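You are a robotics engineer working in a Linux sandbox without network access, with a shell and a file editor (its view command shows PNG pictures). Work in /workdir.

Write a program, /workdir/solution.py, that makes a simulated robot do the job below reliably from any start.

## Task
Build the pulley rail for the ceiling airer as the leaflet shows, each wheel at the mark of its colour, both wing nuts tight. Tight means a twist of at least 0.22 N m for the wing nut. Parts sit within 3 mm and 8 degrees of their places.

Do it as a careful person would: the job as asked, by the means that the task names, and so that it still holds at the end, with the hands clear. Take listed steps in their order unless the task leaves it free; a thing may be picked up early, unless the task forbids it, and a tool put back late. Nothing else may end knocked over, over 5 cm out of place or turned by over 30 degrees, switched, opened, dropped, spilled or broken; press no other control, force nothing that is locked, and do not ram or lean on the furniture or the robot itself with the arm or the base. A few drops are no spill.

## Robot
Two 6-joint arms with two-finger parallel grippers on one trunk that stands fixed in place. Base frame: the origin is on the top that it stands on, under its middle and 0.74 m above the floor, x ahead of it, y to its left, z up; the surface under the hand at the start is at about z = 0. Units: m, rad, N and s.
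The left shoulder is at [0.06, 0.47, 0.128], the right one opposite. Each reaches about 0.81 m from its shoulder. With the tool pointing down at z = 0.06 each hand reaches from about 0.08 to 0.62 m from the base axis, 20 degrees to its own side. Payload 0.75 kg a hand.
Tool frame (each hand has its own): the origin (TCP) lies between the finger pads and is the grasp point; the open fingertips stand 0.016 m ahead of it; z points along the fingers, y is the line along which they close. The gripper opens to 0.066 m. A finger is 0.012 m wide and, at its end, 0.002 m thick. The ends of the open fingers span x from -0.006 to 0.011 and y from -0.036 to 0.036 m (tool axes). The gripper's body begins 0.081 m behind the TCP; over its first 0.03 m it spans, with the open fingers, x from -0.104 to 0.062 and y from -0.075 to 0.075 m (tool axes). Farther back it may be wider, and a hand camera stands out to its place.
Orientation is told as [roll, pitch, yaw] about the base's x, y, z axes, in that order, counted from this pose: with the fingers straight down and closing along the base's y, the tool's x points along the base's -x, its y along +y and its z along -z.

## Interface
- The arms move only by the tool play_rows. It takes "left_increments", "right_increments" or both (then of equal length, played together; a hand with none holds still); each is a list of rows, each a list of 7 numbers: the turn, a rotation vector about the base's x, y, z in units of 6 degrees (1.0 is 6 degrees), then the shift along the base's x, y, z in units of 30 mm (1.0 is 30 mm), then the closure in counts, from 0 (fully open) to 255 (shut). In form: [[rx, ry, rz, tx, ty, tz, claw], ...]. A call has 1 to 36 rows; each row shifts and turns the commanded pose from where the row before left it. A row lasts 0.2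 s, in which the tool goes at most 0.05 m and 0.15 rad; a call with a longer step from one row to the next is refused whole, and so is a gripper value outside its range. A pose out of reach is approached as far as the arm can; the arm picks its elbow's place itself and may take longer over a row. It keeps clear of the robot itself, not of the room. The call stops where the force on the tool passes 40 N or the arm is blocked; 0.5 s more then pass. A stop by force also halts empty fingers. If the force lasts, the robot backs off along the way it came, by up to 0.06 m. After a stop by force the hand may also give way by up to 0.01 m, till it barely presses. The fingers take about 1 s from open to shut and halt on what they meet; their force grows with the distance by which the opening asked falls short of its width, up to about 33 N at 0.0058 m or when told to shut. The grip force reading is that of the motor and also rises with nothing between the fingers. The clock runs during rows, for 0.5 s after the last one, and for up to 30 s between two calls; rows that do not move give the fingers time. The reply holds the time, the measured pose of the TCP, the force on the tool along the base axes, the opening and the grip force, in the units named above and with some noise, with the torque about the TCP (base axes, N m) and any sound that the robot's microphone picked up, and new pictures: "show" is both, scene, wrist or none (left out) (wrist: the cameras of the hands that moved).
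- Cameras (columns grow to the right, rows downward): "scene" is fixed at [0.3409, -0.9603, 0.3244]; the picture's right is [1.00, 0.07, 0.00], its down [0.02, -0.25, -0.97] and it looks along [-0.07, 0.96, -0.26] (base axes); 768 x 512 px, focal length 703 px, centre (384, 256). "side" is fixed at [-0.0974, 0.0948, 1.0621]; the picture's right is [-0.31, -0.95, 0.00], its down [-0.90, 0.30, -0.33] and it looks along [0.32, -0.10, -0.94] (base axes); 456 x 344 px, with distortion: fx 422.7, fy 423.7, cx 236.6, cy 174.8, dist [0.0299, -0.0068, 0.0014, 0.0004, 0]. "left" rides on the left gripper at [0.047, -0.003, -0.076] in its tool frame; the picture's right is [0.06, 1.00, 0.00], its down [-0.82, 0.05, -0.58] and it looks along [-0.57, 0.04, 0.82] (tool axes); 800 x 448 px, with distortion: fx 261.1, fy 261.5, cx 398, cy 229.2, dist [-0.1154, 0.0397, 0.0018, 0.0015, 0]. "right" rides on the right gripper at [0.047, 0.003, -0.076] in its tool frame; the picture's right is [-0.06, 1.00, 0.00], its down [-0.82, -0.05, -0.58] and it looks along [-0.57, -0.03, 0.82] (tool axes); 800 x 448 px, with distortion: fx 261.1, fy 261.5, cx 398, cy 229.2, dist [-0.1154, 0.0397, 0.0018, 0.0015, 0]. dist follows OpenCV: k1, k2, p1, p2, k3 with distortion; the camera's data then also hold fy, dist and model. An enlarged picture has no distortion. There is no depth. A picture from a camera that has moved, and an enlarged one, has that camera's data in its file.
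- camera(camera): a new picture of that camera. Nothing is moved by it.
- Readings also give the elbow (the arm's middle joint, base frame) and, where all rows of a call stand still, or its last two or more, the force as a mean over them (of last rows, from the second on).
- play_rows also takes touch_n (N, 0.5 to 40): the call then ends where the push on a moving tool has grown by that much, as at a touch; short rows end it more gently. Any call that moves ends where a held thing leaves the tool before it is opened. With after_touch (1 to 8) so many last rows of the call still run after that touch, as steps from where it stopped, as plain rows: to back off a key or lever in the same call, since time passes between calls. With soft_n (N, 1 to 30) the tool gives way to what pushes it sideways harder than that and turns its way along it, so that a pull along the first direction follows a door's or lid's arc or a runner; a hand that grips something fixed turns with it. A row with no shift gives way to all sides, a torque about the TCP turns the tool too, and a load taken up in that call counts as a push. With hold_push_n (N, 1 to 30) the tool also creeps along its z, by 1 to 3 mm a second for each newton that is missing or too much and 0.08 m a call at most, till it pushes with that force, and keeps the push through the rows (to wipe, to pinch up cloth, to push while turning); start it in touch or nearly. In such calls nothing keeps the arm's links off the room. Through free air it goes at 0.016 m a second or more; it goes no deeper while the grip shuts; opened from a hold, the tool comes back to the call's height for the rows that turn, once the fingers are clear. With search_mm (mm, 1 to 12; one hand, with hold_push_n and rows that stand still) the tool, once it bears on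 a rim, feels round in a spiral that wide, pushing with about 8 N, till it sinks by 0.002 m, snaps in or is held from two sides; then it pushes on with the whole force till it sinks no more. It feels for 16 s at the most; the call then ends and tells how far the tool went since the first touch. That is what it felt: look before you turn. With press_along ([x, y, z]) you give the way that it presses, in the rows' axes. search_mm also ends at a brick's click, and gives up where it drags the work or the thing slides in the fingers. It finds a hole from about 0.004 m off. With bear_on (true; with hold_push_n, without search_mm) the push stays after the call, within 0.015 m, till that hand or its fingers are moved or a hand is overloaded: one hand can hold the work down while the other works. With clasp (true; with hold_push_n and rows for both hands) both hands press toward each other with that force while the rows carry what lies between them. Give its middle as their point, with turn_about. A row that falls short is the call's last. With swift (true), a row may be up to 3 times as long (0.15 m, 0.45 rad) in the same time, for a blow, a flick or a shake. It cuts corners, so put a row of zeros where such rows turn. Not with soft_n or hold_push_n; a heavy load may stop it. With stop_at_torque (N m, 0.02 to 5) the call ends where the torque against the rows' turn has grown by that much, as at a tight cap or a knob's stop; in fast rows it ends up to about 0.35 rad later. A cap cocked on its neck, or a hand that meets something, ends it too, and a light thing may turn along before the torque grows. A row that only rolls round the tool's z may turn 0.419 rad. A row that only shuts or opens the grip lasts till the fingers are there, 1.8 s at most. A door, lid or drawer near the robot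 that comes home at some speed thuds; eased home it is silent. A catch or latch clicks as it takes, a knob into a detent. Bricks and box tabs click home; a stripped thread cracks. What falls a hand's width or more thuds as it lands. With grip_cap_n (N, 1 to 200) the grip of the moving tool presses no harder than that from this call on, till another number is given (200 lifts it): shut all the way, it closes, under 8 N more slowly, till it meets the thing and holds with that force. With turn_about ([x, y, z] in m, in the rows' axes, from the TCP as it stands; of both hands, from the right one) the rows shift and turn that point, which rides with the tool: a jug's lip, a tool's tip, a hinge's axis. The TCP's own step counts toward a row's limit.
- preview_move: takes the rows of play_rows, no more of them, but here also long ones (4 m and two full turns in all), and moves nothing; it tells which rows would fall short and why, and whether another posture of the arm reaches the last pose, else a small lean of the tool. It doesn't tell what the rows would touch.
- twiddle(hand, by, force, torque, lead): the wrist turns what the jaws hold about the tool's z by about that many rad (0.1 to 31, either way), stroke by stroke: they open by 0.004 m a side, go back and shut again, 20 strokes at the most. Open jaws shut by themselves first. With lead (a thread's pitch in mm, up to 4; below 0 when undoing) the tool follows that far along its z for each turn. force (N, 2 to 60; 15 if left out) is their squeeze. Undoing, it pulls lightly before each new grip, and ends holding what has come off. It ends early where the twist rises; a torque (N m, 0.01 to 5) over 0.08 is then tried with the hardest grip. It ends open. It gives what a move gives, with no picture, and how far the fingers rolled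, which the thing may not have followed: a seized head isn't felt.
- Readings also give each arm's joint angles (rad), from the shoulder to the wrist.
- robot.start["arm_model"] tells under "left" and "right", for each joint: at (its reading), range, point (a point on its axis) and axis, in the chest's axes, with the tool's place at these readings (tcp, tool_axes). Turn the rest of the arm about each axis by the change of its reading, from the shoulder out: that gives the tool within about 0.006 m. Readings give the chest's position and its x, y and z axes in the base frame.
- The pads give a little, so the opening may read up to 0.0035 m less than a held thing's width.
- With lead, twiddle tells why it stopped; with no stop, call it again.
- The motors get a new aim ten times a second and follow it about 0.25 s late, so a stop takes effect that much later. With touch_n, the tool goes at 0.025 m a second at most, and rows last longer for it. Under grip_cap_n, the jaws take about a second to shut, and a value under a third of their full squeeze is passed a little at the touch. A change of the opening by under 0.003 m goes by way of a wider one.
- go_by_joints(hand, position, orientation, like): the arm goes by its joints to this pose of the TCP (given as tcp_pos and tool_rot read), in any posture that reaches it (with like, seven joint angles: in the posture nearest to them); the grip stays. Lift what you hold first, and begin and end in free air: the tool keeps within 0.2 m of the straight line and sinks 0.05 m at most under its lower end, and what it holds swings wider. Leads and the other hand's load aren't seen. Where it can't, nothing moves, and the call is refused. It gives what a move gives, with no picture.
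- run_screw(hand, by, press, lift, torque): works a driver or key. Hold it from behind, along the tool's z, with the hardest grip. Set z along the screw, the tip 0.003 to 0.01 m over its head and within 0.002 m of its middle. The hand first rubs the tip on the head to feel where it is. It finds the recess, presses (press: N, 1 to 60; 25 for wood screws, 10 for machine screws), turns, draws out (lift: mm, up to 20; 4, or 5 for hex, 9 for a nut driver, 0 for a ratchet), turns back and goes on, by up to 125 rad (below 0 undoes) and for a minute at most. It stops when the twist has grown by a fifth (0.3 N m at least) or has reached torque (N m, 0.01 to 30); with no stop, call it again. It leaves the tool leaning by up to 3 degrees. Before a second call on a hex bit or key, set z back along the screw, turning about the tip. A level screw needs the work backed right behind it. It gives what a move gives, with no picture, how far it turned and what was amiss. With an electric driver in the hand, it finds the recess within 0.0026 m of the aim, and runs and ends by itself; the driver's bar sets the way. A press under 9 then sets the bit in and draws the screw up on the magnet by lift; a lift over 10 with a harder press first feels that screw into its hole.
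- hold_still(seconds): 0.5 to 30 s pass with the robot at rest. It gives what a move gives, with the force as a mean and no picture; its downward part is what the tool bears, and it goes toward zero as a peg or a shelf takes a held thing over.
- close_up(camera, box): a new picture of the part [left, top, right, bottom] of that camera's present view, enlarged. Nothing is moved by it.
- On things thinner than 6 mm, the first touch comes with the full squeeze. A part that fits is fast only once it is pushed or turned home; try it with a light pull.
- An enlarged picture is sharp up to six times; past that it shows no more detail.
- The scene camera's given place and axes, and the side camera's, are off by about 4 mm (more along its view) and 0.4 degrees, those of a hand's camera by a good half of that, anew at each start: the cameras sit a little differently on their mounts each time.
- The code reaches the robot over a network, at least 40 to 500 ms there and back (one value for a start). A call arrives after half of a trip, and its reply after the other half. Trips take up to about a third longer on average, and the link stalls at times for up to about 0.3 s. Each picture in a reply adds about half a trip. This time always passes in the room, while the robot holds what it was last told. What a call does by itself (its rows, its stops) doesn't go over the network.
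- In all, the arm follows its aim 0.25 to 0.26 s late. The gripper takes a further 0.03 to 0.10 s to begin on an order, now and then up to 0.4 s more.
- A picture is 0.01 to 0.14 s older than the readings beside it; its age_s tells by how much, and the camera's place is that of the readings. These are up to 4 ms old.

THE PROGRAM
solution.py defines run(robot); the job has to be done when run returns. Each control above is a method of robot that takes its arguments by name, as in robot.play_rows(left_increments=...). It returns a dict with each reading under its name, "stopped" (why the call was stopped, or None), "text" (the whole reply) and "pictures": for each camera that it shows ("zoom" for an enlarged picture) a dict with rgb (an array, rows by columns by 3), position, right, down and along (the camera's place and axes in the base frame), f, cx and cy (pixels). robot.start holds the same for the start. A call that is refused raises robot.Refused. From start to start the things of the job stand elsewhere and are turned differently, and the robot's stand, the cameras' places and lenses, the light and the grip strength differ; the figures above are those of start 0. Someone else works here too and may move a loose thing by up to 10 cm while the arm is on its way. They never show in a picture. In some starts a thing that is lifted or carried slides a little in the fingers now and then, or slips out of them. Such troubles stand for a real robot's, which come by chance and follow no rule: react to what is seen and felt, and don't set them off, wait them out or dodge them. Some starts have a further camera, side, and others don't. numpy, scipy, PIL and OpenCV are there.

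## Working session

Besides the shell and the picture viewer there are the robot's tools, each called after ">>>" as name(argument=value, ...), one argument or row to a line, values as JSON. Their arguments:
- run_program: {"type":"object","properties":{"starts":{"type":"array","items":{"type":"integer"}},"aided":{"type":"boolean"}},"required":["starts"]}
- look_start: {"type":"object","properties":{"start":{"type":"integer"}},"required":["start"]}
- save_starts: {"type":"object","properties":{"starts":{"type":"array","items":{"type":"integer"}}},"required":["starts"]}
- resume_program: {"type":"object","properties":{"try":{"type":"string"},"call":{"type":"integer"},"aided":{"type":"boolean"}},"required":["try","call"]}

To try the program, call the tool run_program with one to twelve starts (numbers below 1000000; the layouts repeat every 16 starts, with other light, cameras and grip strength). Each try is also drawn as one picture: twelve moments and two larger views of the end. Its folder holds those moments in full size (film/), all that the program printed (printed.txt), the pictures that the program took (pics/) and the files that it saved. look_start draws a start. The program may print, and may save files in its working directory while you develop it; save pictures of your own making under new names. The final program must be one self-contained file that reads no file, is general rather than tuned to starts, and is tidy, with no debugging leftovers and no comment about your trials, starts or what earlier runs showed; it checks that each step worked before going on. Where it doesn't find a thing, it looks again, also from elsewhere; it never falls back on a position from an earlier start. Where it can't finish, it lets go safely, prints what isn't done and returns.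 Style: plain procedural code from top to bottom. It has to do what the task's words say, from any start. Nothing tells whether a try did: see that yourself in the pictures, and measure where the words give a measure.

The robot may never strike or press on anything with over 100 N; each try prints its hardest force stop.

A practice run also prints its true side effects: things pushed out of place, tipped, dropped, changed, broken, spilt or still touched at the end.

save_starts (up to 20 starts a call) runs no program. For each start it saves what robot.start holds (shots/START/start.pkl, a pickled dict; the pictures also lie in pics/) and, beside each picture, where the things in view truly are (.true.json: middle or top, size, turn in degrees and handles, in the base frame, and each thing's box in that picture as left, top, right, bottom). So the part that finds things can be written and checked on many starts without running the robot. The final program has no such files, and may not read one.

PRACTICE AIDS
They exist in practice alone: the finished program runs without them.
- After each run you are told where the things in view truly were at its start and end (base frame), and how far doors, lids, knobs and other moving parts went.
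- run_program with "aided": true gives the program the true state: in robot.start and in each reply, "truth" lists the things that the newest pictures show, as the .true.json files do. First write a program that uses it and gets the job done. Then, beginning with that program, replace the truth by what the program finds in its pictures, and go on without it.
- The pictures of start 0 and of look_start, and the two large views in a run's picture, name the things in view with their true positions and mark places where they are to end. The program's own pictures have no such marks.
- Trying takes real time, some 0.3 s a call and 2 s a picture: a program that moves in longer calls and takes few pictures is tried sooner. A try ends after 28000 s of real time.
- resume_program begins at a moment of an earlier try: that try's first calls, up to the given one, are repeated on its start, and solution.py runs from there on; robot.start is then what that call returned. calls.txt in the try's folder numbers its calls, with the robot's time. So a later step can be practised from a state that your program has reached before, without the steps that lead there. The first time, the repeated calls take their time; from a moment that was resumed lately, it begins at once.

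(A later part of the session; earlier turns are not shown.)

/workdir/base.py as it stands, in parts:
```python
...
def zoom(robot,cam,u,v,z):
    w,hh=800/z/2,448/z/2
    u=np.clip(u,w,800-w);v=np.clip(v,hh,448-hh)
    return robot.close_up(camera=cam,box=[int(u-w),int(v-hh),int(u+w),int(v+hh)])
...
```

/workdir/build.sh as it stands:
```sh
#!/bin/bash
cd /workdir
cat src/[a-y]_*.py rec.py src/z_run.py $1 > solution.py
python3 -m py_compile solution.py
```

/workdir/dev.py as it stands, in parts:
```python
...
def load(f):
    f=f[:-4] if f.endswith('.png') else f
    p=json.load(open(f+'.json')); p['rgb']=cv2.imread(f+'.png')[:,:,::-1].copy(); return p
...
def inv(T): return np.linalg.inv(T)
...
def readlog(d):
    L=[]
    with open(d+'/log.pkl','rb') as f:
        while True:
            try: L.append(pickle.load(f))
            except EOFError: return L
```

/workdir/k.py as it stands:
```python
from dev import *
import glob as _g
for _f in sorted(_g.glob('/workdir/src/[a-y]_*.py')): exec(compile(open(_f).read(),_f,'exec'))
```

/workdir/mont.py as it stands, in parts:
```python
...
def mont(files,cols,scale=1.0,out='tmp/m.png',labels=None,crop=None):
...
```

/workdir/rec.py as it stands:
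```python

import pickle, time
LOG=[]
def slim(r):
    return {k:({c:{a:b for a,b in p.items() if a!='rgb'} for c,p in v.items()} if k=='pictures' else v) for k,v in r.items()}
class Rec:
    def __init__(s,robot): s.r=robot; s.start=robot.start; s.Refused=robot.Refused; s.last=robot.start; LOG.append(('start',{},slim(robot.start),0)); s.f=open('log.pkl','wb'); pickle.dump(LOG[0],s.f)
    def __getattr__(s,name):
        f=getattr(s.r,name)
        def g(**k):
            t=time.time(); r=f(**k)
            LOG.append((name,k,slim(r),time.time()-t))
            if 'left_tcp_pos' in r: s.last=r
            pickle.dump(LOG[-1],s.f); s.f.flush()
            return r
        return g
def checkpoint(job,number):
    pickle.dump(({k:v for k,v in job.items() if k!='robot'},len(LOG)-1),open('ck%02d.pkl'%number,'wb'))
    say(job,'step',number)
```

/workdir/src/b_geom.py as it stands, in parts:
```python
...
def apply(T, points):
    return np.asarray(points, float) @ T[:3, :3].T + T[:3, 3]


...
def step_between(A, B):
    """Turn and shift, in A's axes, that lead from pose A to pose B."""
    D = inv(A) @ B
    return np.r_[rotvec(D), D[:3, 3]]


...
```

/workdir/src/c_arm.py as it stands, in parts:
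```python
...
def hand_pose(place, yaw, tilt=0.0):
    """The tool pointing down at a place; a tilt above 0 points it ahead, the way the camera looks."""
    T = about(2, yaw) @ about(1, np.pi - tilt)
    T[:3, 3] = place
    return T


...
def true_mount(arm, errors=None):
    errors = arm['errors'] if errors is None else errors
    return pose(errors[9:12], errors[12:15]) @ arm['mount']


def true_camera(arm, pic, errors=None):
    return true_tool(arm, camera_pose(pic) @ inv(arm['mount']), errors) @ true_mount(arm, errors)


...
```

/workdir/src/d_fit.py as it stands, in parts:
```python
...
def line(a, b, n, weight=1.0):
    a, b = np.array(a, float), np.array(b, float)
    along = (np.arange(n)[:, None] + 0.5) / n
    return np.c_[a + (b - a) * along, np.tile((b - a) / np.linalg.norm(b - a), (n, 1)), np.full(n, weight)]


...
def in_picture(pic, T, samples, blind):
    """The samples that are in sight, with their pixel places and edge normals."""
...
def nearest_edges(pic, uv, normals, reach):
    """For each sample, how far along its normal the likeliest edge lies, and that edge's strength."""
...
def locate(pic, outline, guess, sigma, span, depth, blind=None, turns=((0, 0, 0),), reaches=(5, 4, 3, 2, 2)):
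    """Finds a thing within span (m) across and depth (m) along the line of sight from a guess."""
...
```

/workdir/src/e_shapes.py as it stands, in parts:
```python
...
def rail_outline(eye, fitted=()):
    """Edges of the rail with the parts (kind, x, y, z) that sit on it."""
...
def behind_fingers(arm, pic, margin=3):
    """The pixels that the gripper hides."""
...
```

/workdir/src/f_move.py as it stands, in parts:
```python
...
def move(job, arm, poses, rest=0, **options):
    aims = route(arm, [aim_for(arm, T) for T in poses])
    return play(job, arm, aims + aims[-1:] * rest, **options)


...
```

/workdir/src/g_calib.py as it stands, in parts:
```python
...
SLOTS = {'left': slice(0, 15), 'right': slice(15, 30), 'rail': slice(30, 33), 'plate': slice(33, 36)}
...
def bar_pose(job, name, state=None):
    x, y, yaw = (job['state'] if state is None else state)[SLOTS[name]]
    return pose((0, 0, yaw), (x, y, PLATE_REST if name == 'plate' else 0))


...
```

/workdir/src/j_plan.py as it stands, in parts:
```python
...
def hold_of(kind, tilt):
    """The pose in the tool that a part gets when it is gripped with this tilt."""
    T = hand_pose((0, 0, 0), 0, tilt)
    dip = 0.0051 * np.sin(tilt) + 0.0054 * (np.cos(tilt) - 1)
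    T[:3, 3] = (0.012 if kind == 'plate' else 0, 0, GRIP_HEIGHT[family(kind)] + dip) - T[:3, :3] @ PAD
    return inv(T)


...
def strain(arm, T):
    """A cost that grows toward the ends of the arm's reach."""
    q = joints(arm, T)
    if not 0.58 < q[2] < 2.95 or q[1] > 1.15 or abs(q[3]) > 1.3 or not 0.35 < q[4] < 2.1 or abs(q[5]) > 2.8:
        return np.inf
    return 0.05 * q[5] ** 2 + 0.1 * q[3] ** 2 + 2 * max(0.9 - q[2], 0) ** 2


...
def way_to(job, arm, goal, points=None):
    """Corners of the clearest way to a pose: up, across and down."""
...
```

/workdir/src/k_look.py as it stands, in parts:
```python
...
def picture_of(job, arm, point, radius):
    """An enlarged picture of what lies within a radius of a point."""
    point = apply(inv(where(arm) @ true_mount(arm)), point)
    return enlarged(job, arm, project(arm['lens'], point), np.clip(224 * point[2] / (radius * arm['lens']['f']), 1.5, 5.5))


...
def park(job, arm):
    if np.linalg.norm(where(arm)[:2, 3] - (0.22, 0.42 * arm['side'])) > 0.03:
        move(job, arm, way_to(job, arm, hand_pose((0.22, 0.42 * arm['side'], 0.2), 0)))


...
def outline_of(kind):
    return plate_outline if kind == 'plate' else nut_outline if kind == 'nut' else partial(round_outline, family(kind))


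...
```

View /workdir/runs/009_start1/film.png

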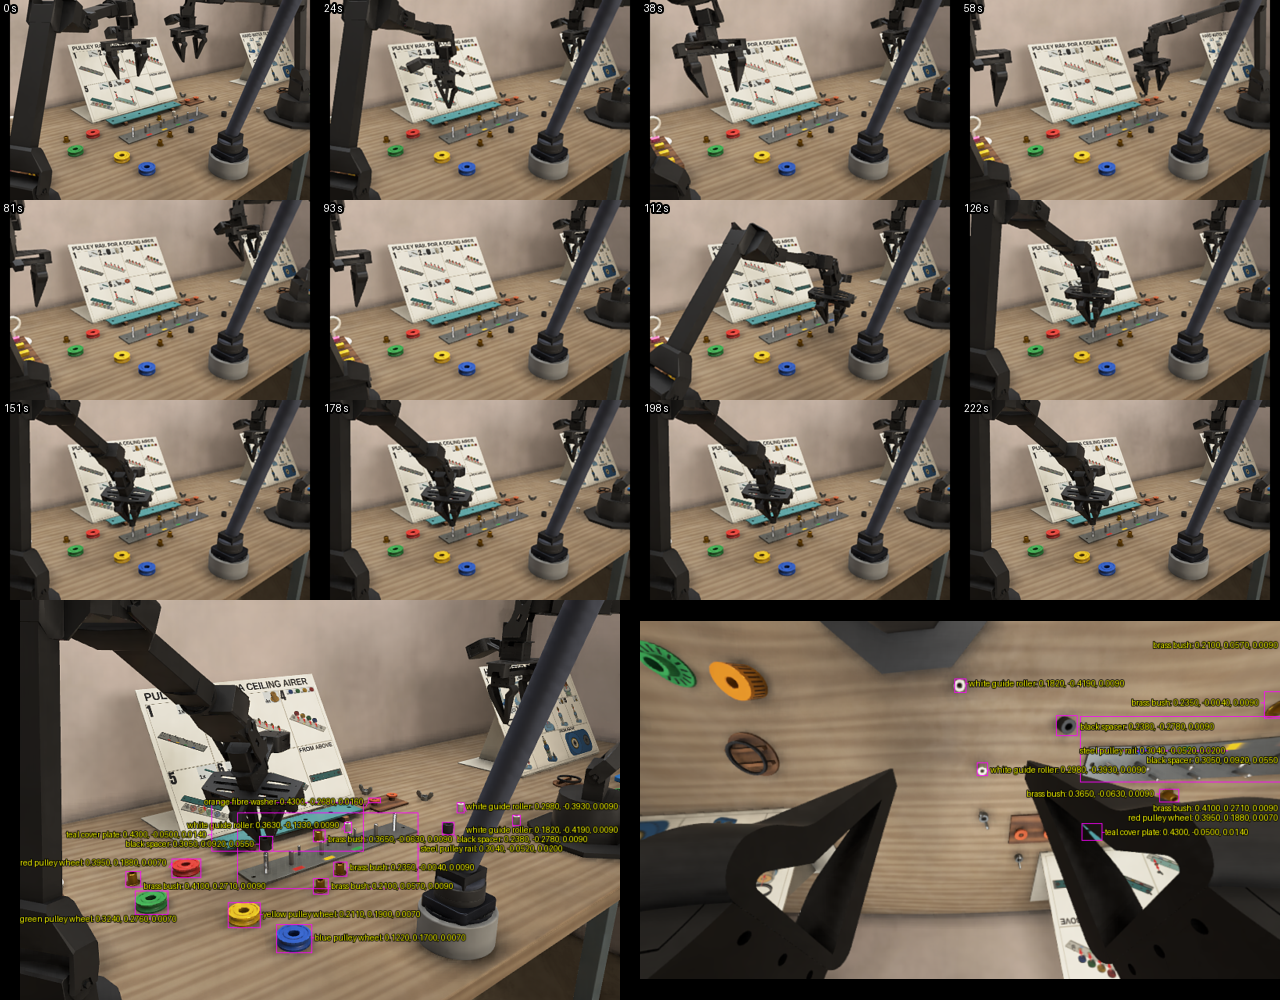

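```bash
cd /workdir && cat mont.py && python3 - <<'E'
from k import *
d='runs/009_start1'
ims=[load(d+'/pics/%03d_zoom'%n)['rgb'] for n in (71,72,82,83)]
cv2.imwrite('tmp/m.png',np.vstack([np.hstack(ims[:2]),np.hstack(ims[2:])])[:,:,::-1])
L=readlog(d)
for i in range(56,74):
    n,k,r,t=L[i]
    if n=='play_rows':
        rows=np.array(k['left_increments'])
        print(i,len(rows),(rows[:,3:6].sum(0)*30).round(1),k.get('touch_n'),np.array(r['left_tcp_pos'])*1e3,np.degrees(r['left_tool_rot']).round(1),r['left_contact_force'],r['left_grasp_force'],(r['stopped'] or '')[:70])
E
```

```text
import sys,cv2,numpy as np
def mont(files,cols,scale=1.0,out='tmp/m.png',labels=None,crop=None):
    ims=[cv2.imread(f) if isinstance(f,str) else f for f in files]
    if crop: ims=[i[crop[1]:crop[3],crop[0]:crop[2]] for i in ims]
    ims=[cv2.resize(i,None,fx=scale,fy=scale,interpolation=cv2.INTER_AREA if scale<1 else cv2.INTER_CUBIC) for i in ims]
    h=max(i.shape[0] for i in ims);w=max(i.shape[1] for i in ims)
    rows=(len(ims)+cols-1)//cols
    M=np.zeros((rows*h,cols*w,3),np.uint8)
    for k,i in enumerate(ims):
        i=i.copy()
        if labels: cv2.putText(i,str(labels[k]),(4,16),0,0.5,(0,255,255),1)
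        M[k//cols*h:k//cols*h+i.shape[0],k%cols*w:k%cols*w+i.shape[1]]=i
    cv2.imwrite(out,M)
56 8 [-2.8  0.5 -7.2] None [301.9  93.2  79.1] [ -0.5 -10.4 -56.4] [-0.3, -0.6, 1.8] 29.2 
57 4 [ 0.6  2.  -5.7] None [302.7  95.3  74.7] [ -0.4 -10.3 -56.4] [0.2, -0.1, 1.9] 28.2 
58 4 [ 0.   0.6 -3.2] None [302.6  95.7  70.2] [ -0.3 -10.2 -56.9] [0.5, -1.1, 1.7] 28.7 
59 11 [  0.    0.  -43.2] 6 [302.6  95.8  65. ] [ -0.4 -10.3 -56.9] [-0.6, -1.3, 2.2] 29.2 stopped in row 4 (left hand): the force on the tool changed by as much
60 10 [  0.   0. -38.] 9 [302.7  95.5  63.8] [ -0.4 -10.6 -57. ] [-1.0, 0.5, -2.2] 28.9 stopped in row 4 (left hand): the force on the tool changed by as much
61 10 [  0.    0.  -36.8] 13 [302.7  95.2  63.9] [ -0.4 -10.7 -57. ] [-1.3, 2.1, -0.4] 28.7 stopped in row 5 (left hand): the force on the tool changed by as much
62 2 [ 0.   0.  15.9] None [300.5  98.6  70.5] [ -0.3  -9.1 -57.1] [-0.7, 0.0, -3.3] 29.2 
63 3 [0.2 0.3 5.1] None [301.8  98.2  75.8] [  0.   -8.9 -57.2] [0.2, 0.8, -3.6] 29.0 
66 9 [-2.7  0.4 -8.1] None [300.   94.4  83.2] [ -0.8 -20.5 -56.8] [0.0, -0.2, 2.4] 29.2 
67 4 [ 1.1  2.1 -8.5] None [300.8  96.3  76.1] [ -0.6 -20.5 -56.9] [0.3, -1.8, 2.6] 29.1 
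68 4 [ 0.7  1.  -4.6] None [302.   96.8  70.2] [ -0.6 -20.6 -56.9] [-0.2, -1.1, 2.4] 29.2 
69 4 [-0.4  0.5 -1.4] None [301.7  97.6  69. ] [ -0.6 -20.6 -56.9] [0.4, -0.4, 1.6] 29.6 
70 11 [  0.    0.  -43.1] 6 [301.4  97.4  64.3] [ -0.7 -20.8 -56.8] [-1.2, -0.1, 1.5] 29.1 stopped in row 4 (left hand): the force on the tool changed by as much
71 10 [  0.    0.  -38.4] 9 [301.7  96.9  64.3] [ -0.7 -20.9 -56.8] [-0.7, 0.6, 0.6] 28.2 stopped in row 3 (left hand): the force on the tool changed by as much
72 2 [ 0.  0. 15.] None [299.6 100.1  69.8] [ -0.7 -19.5 -56.9] [-0.1, 0.8, -3.3] 29.0 
73 3 [-0.1 -0.2 -6.2] None [300.5  99.4  72.2] [ -0.5 -19.4 -57. ] [-3.9, 3.5, -1.2] 28.7 
```

View /workdir/tmp/m.png

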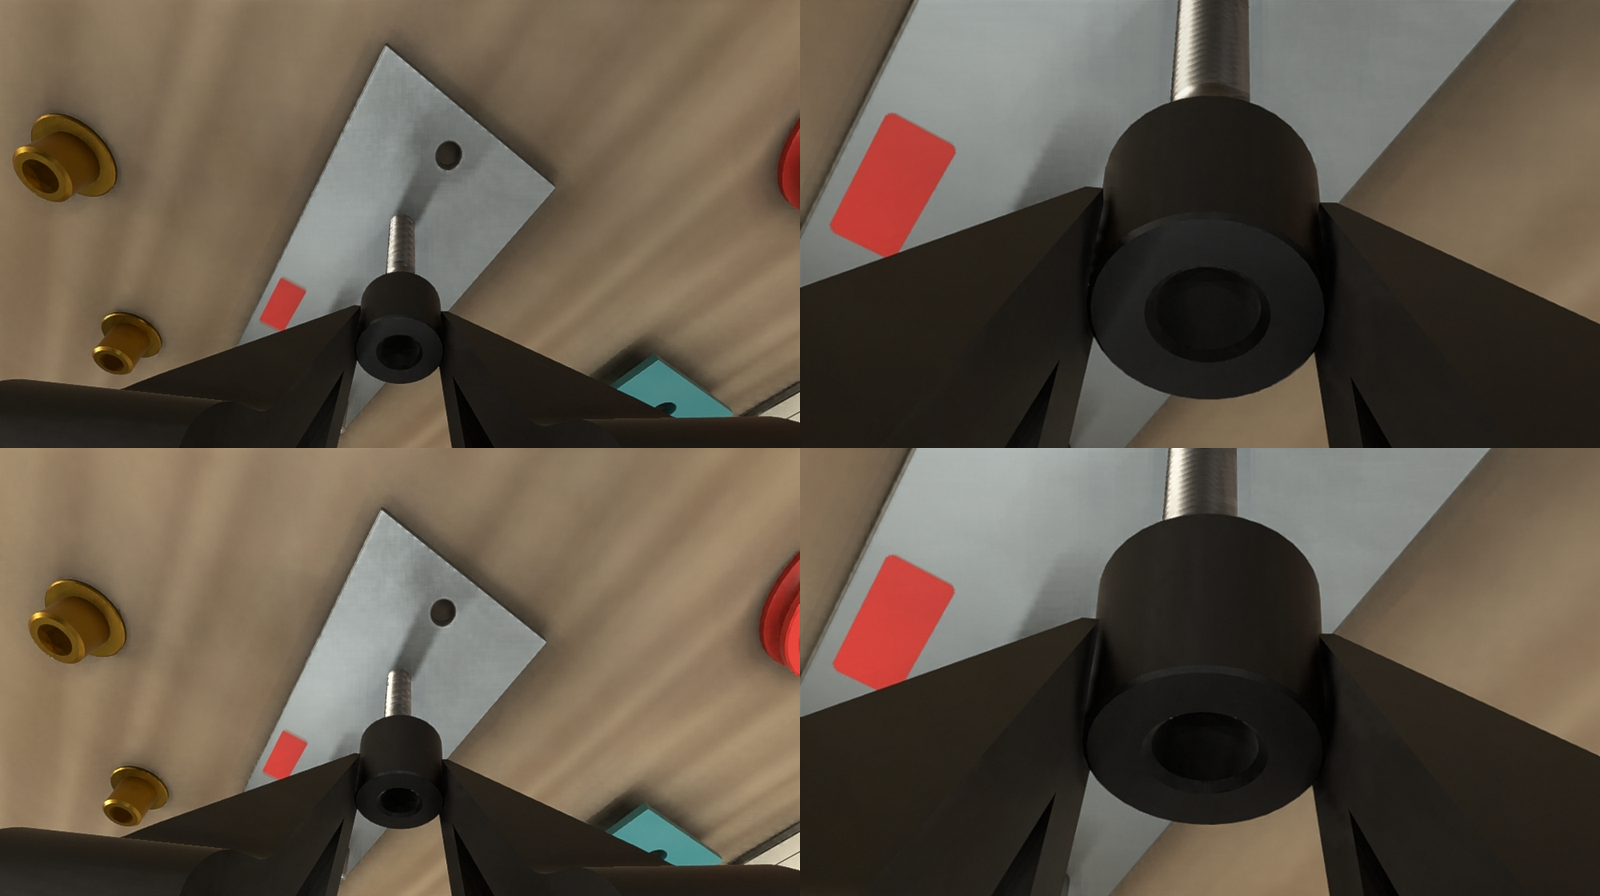

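```bash
cd /workdir && sed -n 1,40p t6.py; ls runs/009_start4/pics/*zoom.png | tr '\n' ' '; ls runs/009_start4; cat runs/009_start4/pics/071_zoom.json; python3 - <<'E'
from k import *
L=readlog('runs/009_start1')
print(L[59][2]['text'])
E
```

```text
from dev import *
for f in 'a_head b_geom d_fit e_shapes'.split(): exec(open(f'src/{f}.py').read())
from t2 import fingermask
def truth(i):
    th={}
    for f in glob.glob(f'shots/{i%16}/pics/*.true.json'):
        for t in json.load(open(f))['things']: th[(t['name'],tuple(t['centre']))]=t
    return list(th.values())
def scene_outline(th,piv):
    def fn(eye):
        eye=eye+piv; o=[]
        for t in th:
            k=t['name'].split()[-1]; c=np.array([*t['centre'][:2],t['foot_top_z'][0]])
            W=pose((0,0,np.radians(t['yaw'])),c); e=apply(inv(W),eye)
            if np.hypot(*e[:2])>.3 and k not in('rail','plate'): continue
            S=rail_outline(e) if k=='rail' else plate_outline(e) if k=='plate' else round_outline(k,e)[:50:2]*[1,1,1,1,1,1,2]
            o.append(np.c_[apply(W,S[:,:3])-piv,S[:,3:6]@W[:3,:3].T,S[:,6]])
        return np.vstack(o)
    return fn
def draw(p,T,S):
    im=p['rgb'][:,:,::-1].copy()
    for q in project(p,apply(T,S[:,:3])):
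        if 0<=q[0]<799 and 0<=q[1]<447: im[int(round(q[1])),int(round(q[0]))]=(0,255,0)
    return im
if __name__=='__main__':
  jobs=[]
  for i in range(16):
    s=pickle.load(open(f'shots/{i}/start.pkl','rb'))
    for h in('left','right'): jobs.append((i,h,f'shots/{i}/pics/000_{h}',s,s['arm_model'][h]))
  for st in(1,17):
    L=pickle.load(open(f'runs/004_start{st}/log.pkl','rb'))
    for f in sorted(glob.glob(f'runs/004_start{st}/pics/0*t.png')):
        h='left' if 'left' in f else 'right'; p=load(f)
        rs=[l[2] for l in L[1:] if (h in l[2].get('pictures',{}) and np.allclose(l[2]['pictures'][h]['position'],p['position']))]
        if rs: jobs.append((st,h,f,rs[0],L[0][2]['arm_model'][h]))
  D=[];ims=[]
  for st,h,f,r,am in jobs:
    p=load(f); C=campose(p); H=pose(shift=r[h+'_tcp_pos']);H[:3,:3]=rotm(r[h+'_tool_rot']); X=inv(H)@C
    ray=C[:3,:3]@np.array([0,-.3,1]); piv=C[:3,3]-ray*C[2,3]/ray[2]
    e=np.radians([-.8,0,-3.2] if h=='left' else [-2.5,-2,3.3])
runs/009_start4/pics/006_zoom.png runs/009_start4/pics/030_zoom.png runs/009_start4/pics/054_zoom.png runs/009_start4/pics/067_zoom.png runs/009_start4/pics/068_zoom.png runs/009_start4/pics/083_zoom.png runs/009_start4/pics/084_zoom.png runs/009_start4/pics/099_zoom.png runs/009_start4/pics/104_zoom.png runs/009_start4/pics/117_zoom.png runs/009_start4/pics/118_zoom.png runs/009_start4/pics/128_zoom.png runs/009_start4/pics/129_zoom.png runs/009_start4/pics/139_zoom.png runs/009_start4/pics/140_zoom.png runs/009_start4/pics/149_zoom.png runs/009_start4/pics/150_zoom.png runs/009_start4/pics/162_zoom.png runs/009_start4/pics/163_zoom.png calls.txt
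ck00.pkl
ck01.pkl
film
film.png
log.pkl
pics
printed.txt
solution.py
t: 126.3
left_tcp_pos: [0.3026, 0.0958, 0.065]
left_tool_rot: [-0.007, -0.18, -0.993]
left_contact_force: [-0.6, -1.3, 2.2]
left_torque: [0.02, 0.02, 0.0]
left_finger_gap: 0.0185
left_grasp_force: 29.2
left_joint angles: [0.993, 0.291, 0.0, 1.752, 0.009, 0.918, -0.007]
left_elbow: [0.1378, 0.3492, 0.3974]
right_tcp_pos: [0.2086, -0.4146, 0.2161]
right_tool_rot: [0.066, 0.042, -0.031]
right_contact_force: [0.7, -0.5, -0.5]
right_torque: [-0.01, -0.01, 0.05]
right_finger_gap: 0.0663
right_grasp_force: 0.1
right_joint angles: [0.262, -0.661, 0.0, 2.187, 0.075, 1.639, 0.297]
right_elbow: [-0.0757, -0.5069, 0.4002]
left joints allow a turn about the tool's z of: [2.967, -2.967]
chest position: [-0.0002, 0.0, 0.128]
chest axes: [[1.0, 0.0, 0.0], [0.0, 1.0, 0.0], [0.0, 0.0, 1.0]]
stopped in row 4 (left hand): the force on the tool changed by as much as was asked; the commanded pose now lies on the row's line, as far along as the tool gotcat: runs/009_start4/pics/071_zoom.json: No such file or directory
```

```bash
cd /workdir && cat > v.py <<'E'
from k import *
def ck(d,n):
    job,c=pickle.load(open(f'{d}/ck%02d.pkl'%n,'rb'))
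    for h,a in job['arms'].items(): a['errors']=job['state'][SLOTS[h]]
    return job
def zooms(d):
    """pictures with the call number and the last reading before"""
    L=readlog(d); out=[]; last=None
    files={tuple(np.round(json.load(open(f))['position'],6))+(round(json.load(open(f))['f'],2),):f[:-5] for f in glob.glob(d+'/pics/*zoom.json')}
    fs=sorted(glob.glob(d+'/pics/*zoom.png')); k=0
    for i,(n,a,r,t) in enumerate(L):
        if 'left_tcp_pos' in r: last=r
        if n=='close_up':
            p=load(fs[k]); k+=1
            p.update(r['pictures']['zoom']); p['hand']=a['camera']; p['call']=i; p['load']=None; p['last']=last
            if a['camera'] in('left','right'): p['gap']=last[a['camera']+'_finger_gap']
            out.append(p)
    return out
def show(p,T,S,scale=2,blind=None,gain=1.0,reach=4):
    im=cv2.resize((255*(p['rgb'][:,:,::-1]/255.)**(1/gain)).astype(np.uint8),None,fx=scale,fy=scale,interpolation=cv2.INTER_CUBIC)
    S,uv,n=in_picture(p,T,S,blind); off,st=nearest_edges(p,uv,n,reach)
    for q,nn,o,s in zip(uv,n,off,st):
        a=(q+.5)*scale-.5; b=a+nn*o*scale*5
        cv2.line(im,tuple((a*16).astype(int)),tuple((b*16).astype(int)),(0,0,255) if s>0.12 else (255,0,0),1,cv2.LINE_AA,4)
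        cv2.circle(im,tuple((a*16).astype(int)),20,(0,255,0),-1,cv2.LINE_AA,4)
    return im
E
python3 - <<'E'
from v import *
d='runs/009_start4'; job=ck(d,0); Z=zooms(d); arm=job['arms']['left']
print([(p['call'],p['hand'],round(p['f'])) for p in Z])
p=Z[4]; mount=true_mount(arm)
T,sh,inf=locate(p,outline_of('spacer'),inv(mount)@hold_of('spacer',0),[0.03,0.15,0.1]+[0.005]*3,0.006,0.005,behind_fingers(arm,p))
print(sh,mount@T,np.sqrt(np.diag(np.linalg.pinv(inf)))*1e3)
a=show(p,T,outline_of('spacer')(inv(T)[:3,3]),2,behind_fingers(arm,p),2)[:,400:1200]
p=Z[3]; g=inv(true_camera(arm,p))@bar_pose(job,'rail')
T,sh,inf=locate(p,rail_outline,g,[0.02]*3+[0.005]*3,0.006,0.005,behind_fingers(arm,p))
print(sh,step_between(g,T)*1e3,np.sqrt(np.diag(np.linalg.pinv(inf)))*1e3)
b=show(p,T,rail_outline(inv(T)[:3,3]),2,behind_fingers(arm,p))[:,400:1200]
cv2.imwrite('tmp/m.png',np.hstack([a,b]))
E
```

```text
[(5, 'left', 742), (23, 'right', 742), (41, 'left', 828), (51, 'left', 430), (52, 'left', 1081), (64, 'left', 430), (65, 'left', 1089), (78, 'left', 1275), (82, 'right', 874), (93, 'right', 430), (94, 'right', 1094), (103, 'right', 430), (104, 'right', 1089), (113, 'right', 430), (114, 'right', 1077), (122, 'right', 430), (123, 'right', 1071), (133, 'right', 430), (134, 'right', 1071)]
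0.8972317188011086 [[-1.     0.    -0.011  0.003]
 [-0.     1.     0.003  0.   ]
 [ 0.011  0.003 -1.     0.021]
 [ 0.     0.     0.     1.   ]] [3.543 3.379 0.    0.066 0.048 0.135]
0.6718878673765468 [-10.347   5.497   0.876  -0.164   0.335  -1.476] [12.13   8.214  2.279  0.093  0.318  1.174]
```

View /workdir/tmp/m.png

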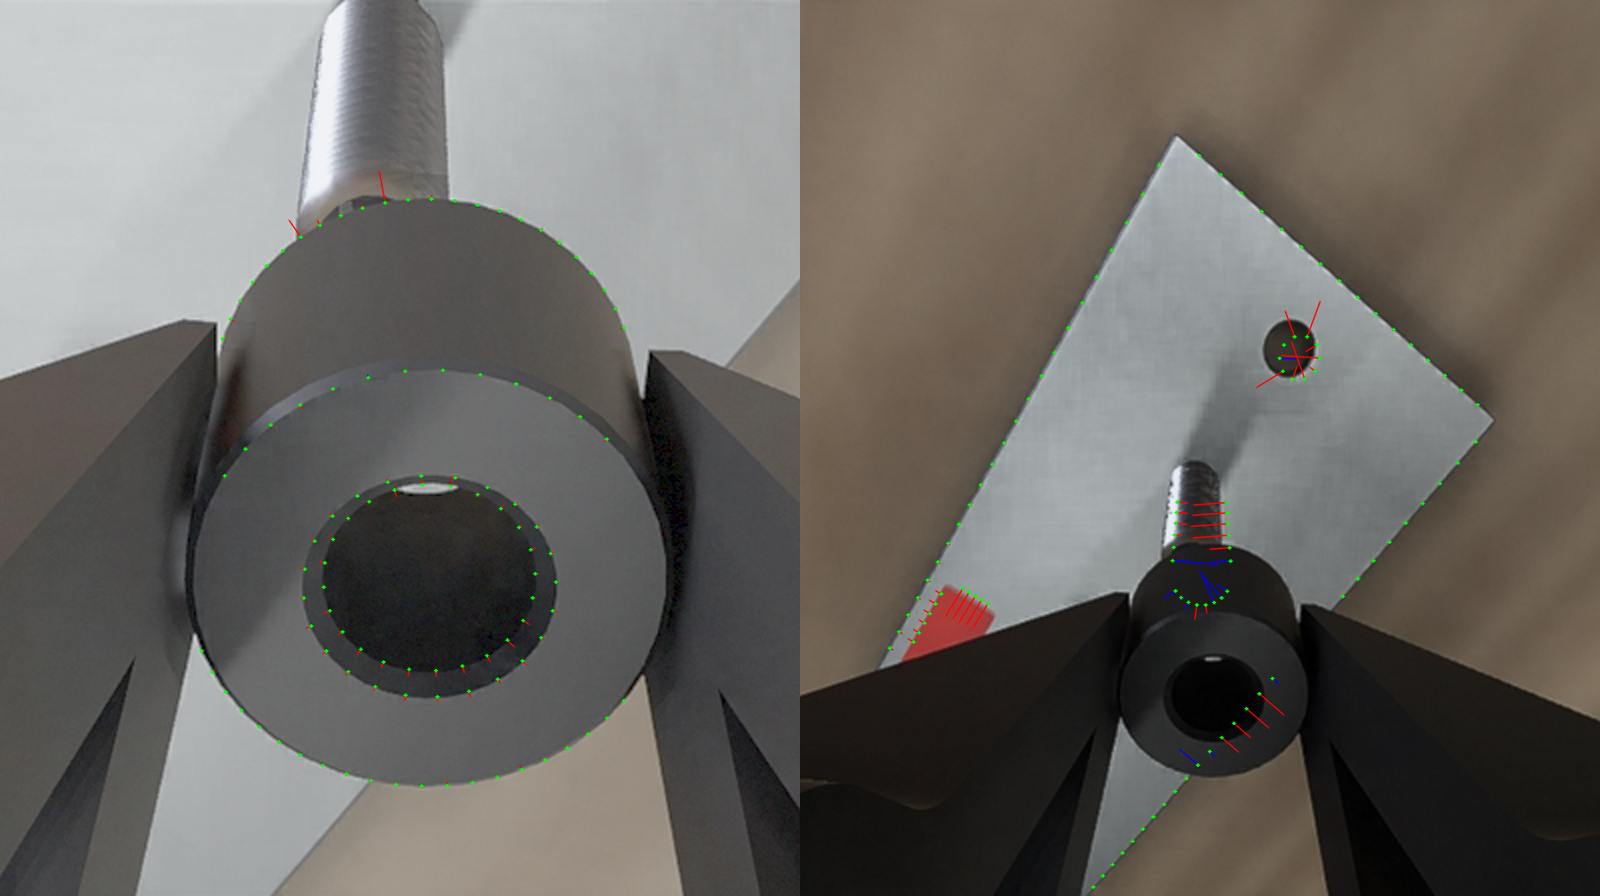

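```bash
cd /workdir && cat >> rec.py <<'E'
def resume(robot,path):
    job,c=pickle.load(open('/workdir/runs/'+path,'rb'))
    job['robot']=Rec(robot); job['trace']=[]
    for h,a in job['arms'].items(): a['errors']=job['state'][SLOTS[h]]
    return job
E
cat > x1.py <<'E'
def run(robot):
    job=resume(robot,'009_start1/ck00.pkl')
    L,R=job['arms']['left'],job['arms']['right']
    rail=bar_pose(job,'rail'); out=[]
    def shot(arm,name,point,rad,T):
        move(job,arm,way_to(job,arm,T),rest=3)
        p=picture_of(job,arm,point,rad); p['name']=name; p['hand']=arm['hand']; p['cam']=true_camera(arm,p); out.append(p)
    def over(point,yaw,z,tilt=0,back=0.02):
        T=hand_pose(np.r_[point[:2],z],yaw,tilt); T[:3,3]+=back*np.array([np.cos(yaw),np.sin(yaw),0]); return T
    for x,yaw in ((-0.15,0),(-0.15,-1.57),(-0.15,-2.7),(-0.096,-0.8),(-0.064,0),(-0.032,-2.4),(0,-1.0)):
        pt=apply(rail,(x,0,0.012)); shot(L,'rail',pt,0.042,over(pt,yaw,0.065))
    pt=apply(bar_pose(job,'plate'),(-0.135,0,0.004)); 
    shot(L,'plate',pt,0.036,over(pt,0,0.06,0,0.0))
    pt=apply(bar_pose(job,'plate'),(-0.1,0,0.004)); 
    shot(L,'plate',pt,0.036,over(pt,-0.8,0.06,0,0.0))
    park(job,L)
    for x,yaw in ((0.15,0),(0.15,1.57),(0.15,2.7),(0.096,0.8),(0.064,0),(0.032,2.4)):
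        pt=apply(rail,(x,0,0.012)); shot(R,'rail',pt,0.042,over(pt,yaw,0.065))
    nuts=[t for t in job['things'] if t['kind']=='nut']; print([t['place'] for t in nuts])
    pt=np.r_[nuts[0]['place'],0.01]
    for yaw in (-1.2,-0.6,0,0.6,1.2,1.8,2.4):
        shot(R,'nut',pt,0.024,over(pt,yaw,0.045,0,0.0))
    shot(R,'nut',pt,0.024,over(pt,0.8,0.045,0,0.045))
    for yaw in (-0.5,0,0.5,1.0):
        T=hand_pose(pt+(0,0,0.028),yaw,0.7); 
        if strain(R,T)<np.inf: shot(R,'nut',pt,0.024,T)
    w=[t for t in job['things'] if t['kind']=='washer'][0]; pt=np.r_[w['place'],0.014]
    shot(R,'washer',pt,0.03,over(pt,0.3,0.055,0,0.0))
    pickle.dump((out,rail,bar_pose(job,'plate'),pt,nuts),open('P.pkl','wb'))
E
./build.sh x1.py
```

```text
(no output)
```

>>> resume_program(
  try="009_start1",
  call=38,
)

```text
start 1: the program ran to its end; ended at 209 s after 54 calls; force stops 0; side effects: none; picture: runs/010_start1/film.png
truly, at the start (base frame, m): steel pulley rail middle [0.302, -0.05, 0.02], turned -90.0 degrees; white guide roller middle [0.363, -0.133, 0.009], turned 99.0 degrees; white guide roller middle [0.298, -0.393, 0.009], turned -27.0 degrees; white guide roller middle [0.182, -0.419, 0.009], turned 0.0 degrees; brass bush middle [0.41, 0.271, 0.009], turned 137.0 degrees; red pulley wheel middle [0.395, 0.188, 0.007], turned -135.0 degrees; brass bush middle [0.235, -0.004, 0.009], turned 63.0 degrees; yellow pulley wheel middle [0.211, 0.19, 0.007], turned 32.0 degrees; brass bush middle [0.21, 0.057, 0.009], turned 31.0 degrees; green pulley wheel middle [0.324, 0.276, 0.007], turned -74.0 degrees; brass bush middle [0.365, -0.063, 0.009], turned -137.0 degrees; blue pulley wheel middle [0.122, 0.17, 0.007], turned 13.0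 degrees; teal cover plate middle [0.43, -0.05, 0.014], turned -90.0 degrees; black spacer middle [0.217, -0.082, 0.009], turned -87.0 degrees; orange fibre washer middle [0.43, -0.268, 0.016], turned -90.0 degrees; black spacer middle [0.238, -0.278, 0.009], turned 168.0 degrees
truly, at the end (base frame, m): steel pulley rail middle [0.302, -0.05, 0.02], turned -90.0 degrees; white guide roller middle [0.363, -0.133, 0.009], turned 99.0 degrees; white guide roller middle [0.298, -0.393, 0.009], turned -27.0 degrees; white guide roller middle [0.182, -0.419, 0.009], turned 0.0 degrees; brass bush middle [0.41, 0.271, 0.009], turned 137.0 degrees; red pulley wheel middle [0.395, 0.188, 0.007], turned -135.0 degrees; brass bush middle [0.235, -0.004, 0.009], turned 63.0 degrees; yellow pulley wheel middle [0.211, 0.19, 0.007], turned 32.0 degrees; brass bush middle [0.21, 0.057, 0.009], turned 31.0 degrees; green pulley wheel middle [0.324, 0.276, 0.007], turned -74.0 degrees; brass bush middle [0.365, -0.063, 0.009], turned -137.0 degrees; blue pulley wheel middle [0.122, 0.17, 0.007], turned 13.0 degrees; teal cover plate middle [0.43, -0.05, 0.014], turned -90.0 degrees; black spacer middle [0.217, -0.082, 0.009], turned -87.0 degrees; orange fibre washer middle [0.43, -0.268, 0.016], turned -90.0 degrees; black spacer middle [0.238, -0.278, 0.009], turned 168.0 degrees
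[array([ 0.51039634, -0.31561006]), array([ 0.39564359, -0.38888969])]
```

```bash
cd /workdir && python3 - <<'E'
from v import *
out,rail,plate,pt,nuts=pickle.load(open('runs/010_start1/P.pkl','rb'))
print([(p['name'],round(p['f'])) for p in out])
mont([p['rgb'][:,:,::-1].copy() for p in out if p['name']=='nut'],4,1.0,crop=(190,0,610,448),out='tmp/m.png')
mont([out[i]['rgb'][:,:,::-1].copy() for i in (0,2,3,4,7,-1)],2,1.0,out='tmp/m2.png')
E
```

```text
[('rail', 595), ('rail', 583), ('rail', 583), ('rail', 577), ('rail', 574), ('rail', 580), ('rail', 579), ('plate', 697), ('plate', 717), ('rail', 612), ('rail', 610), ('rail', 607), ('rail', 607), ('rail', 604), ('rail', 606), ('nut', 1087), ('nut', 1100), ('nut', 1103), ('nut', 1110), ('nut', 1136), ('nut', 1090), ('nut', 1073), ('nut', 790), ('nut', 916), ('nut', 908), ('washer', 919)]
```

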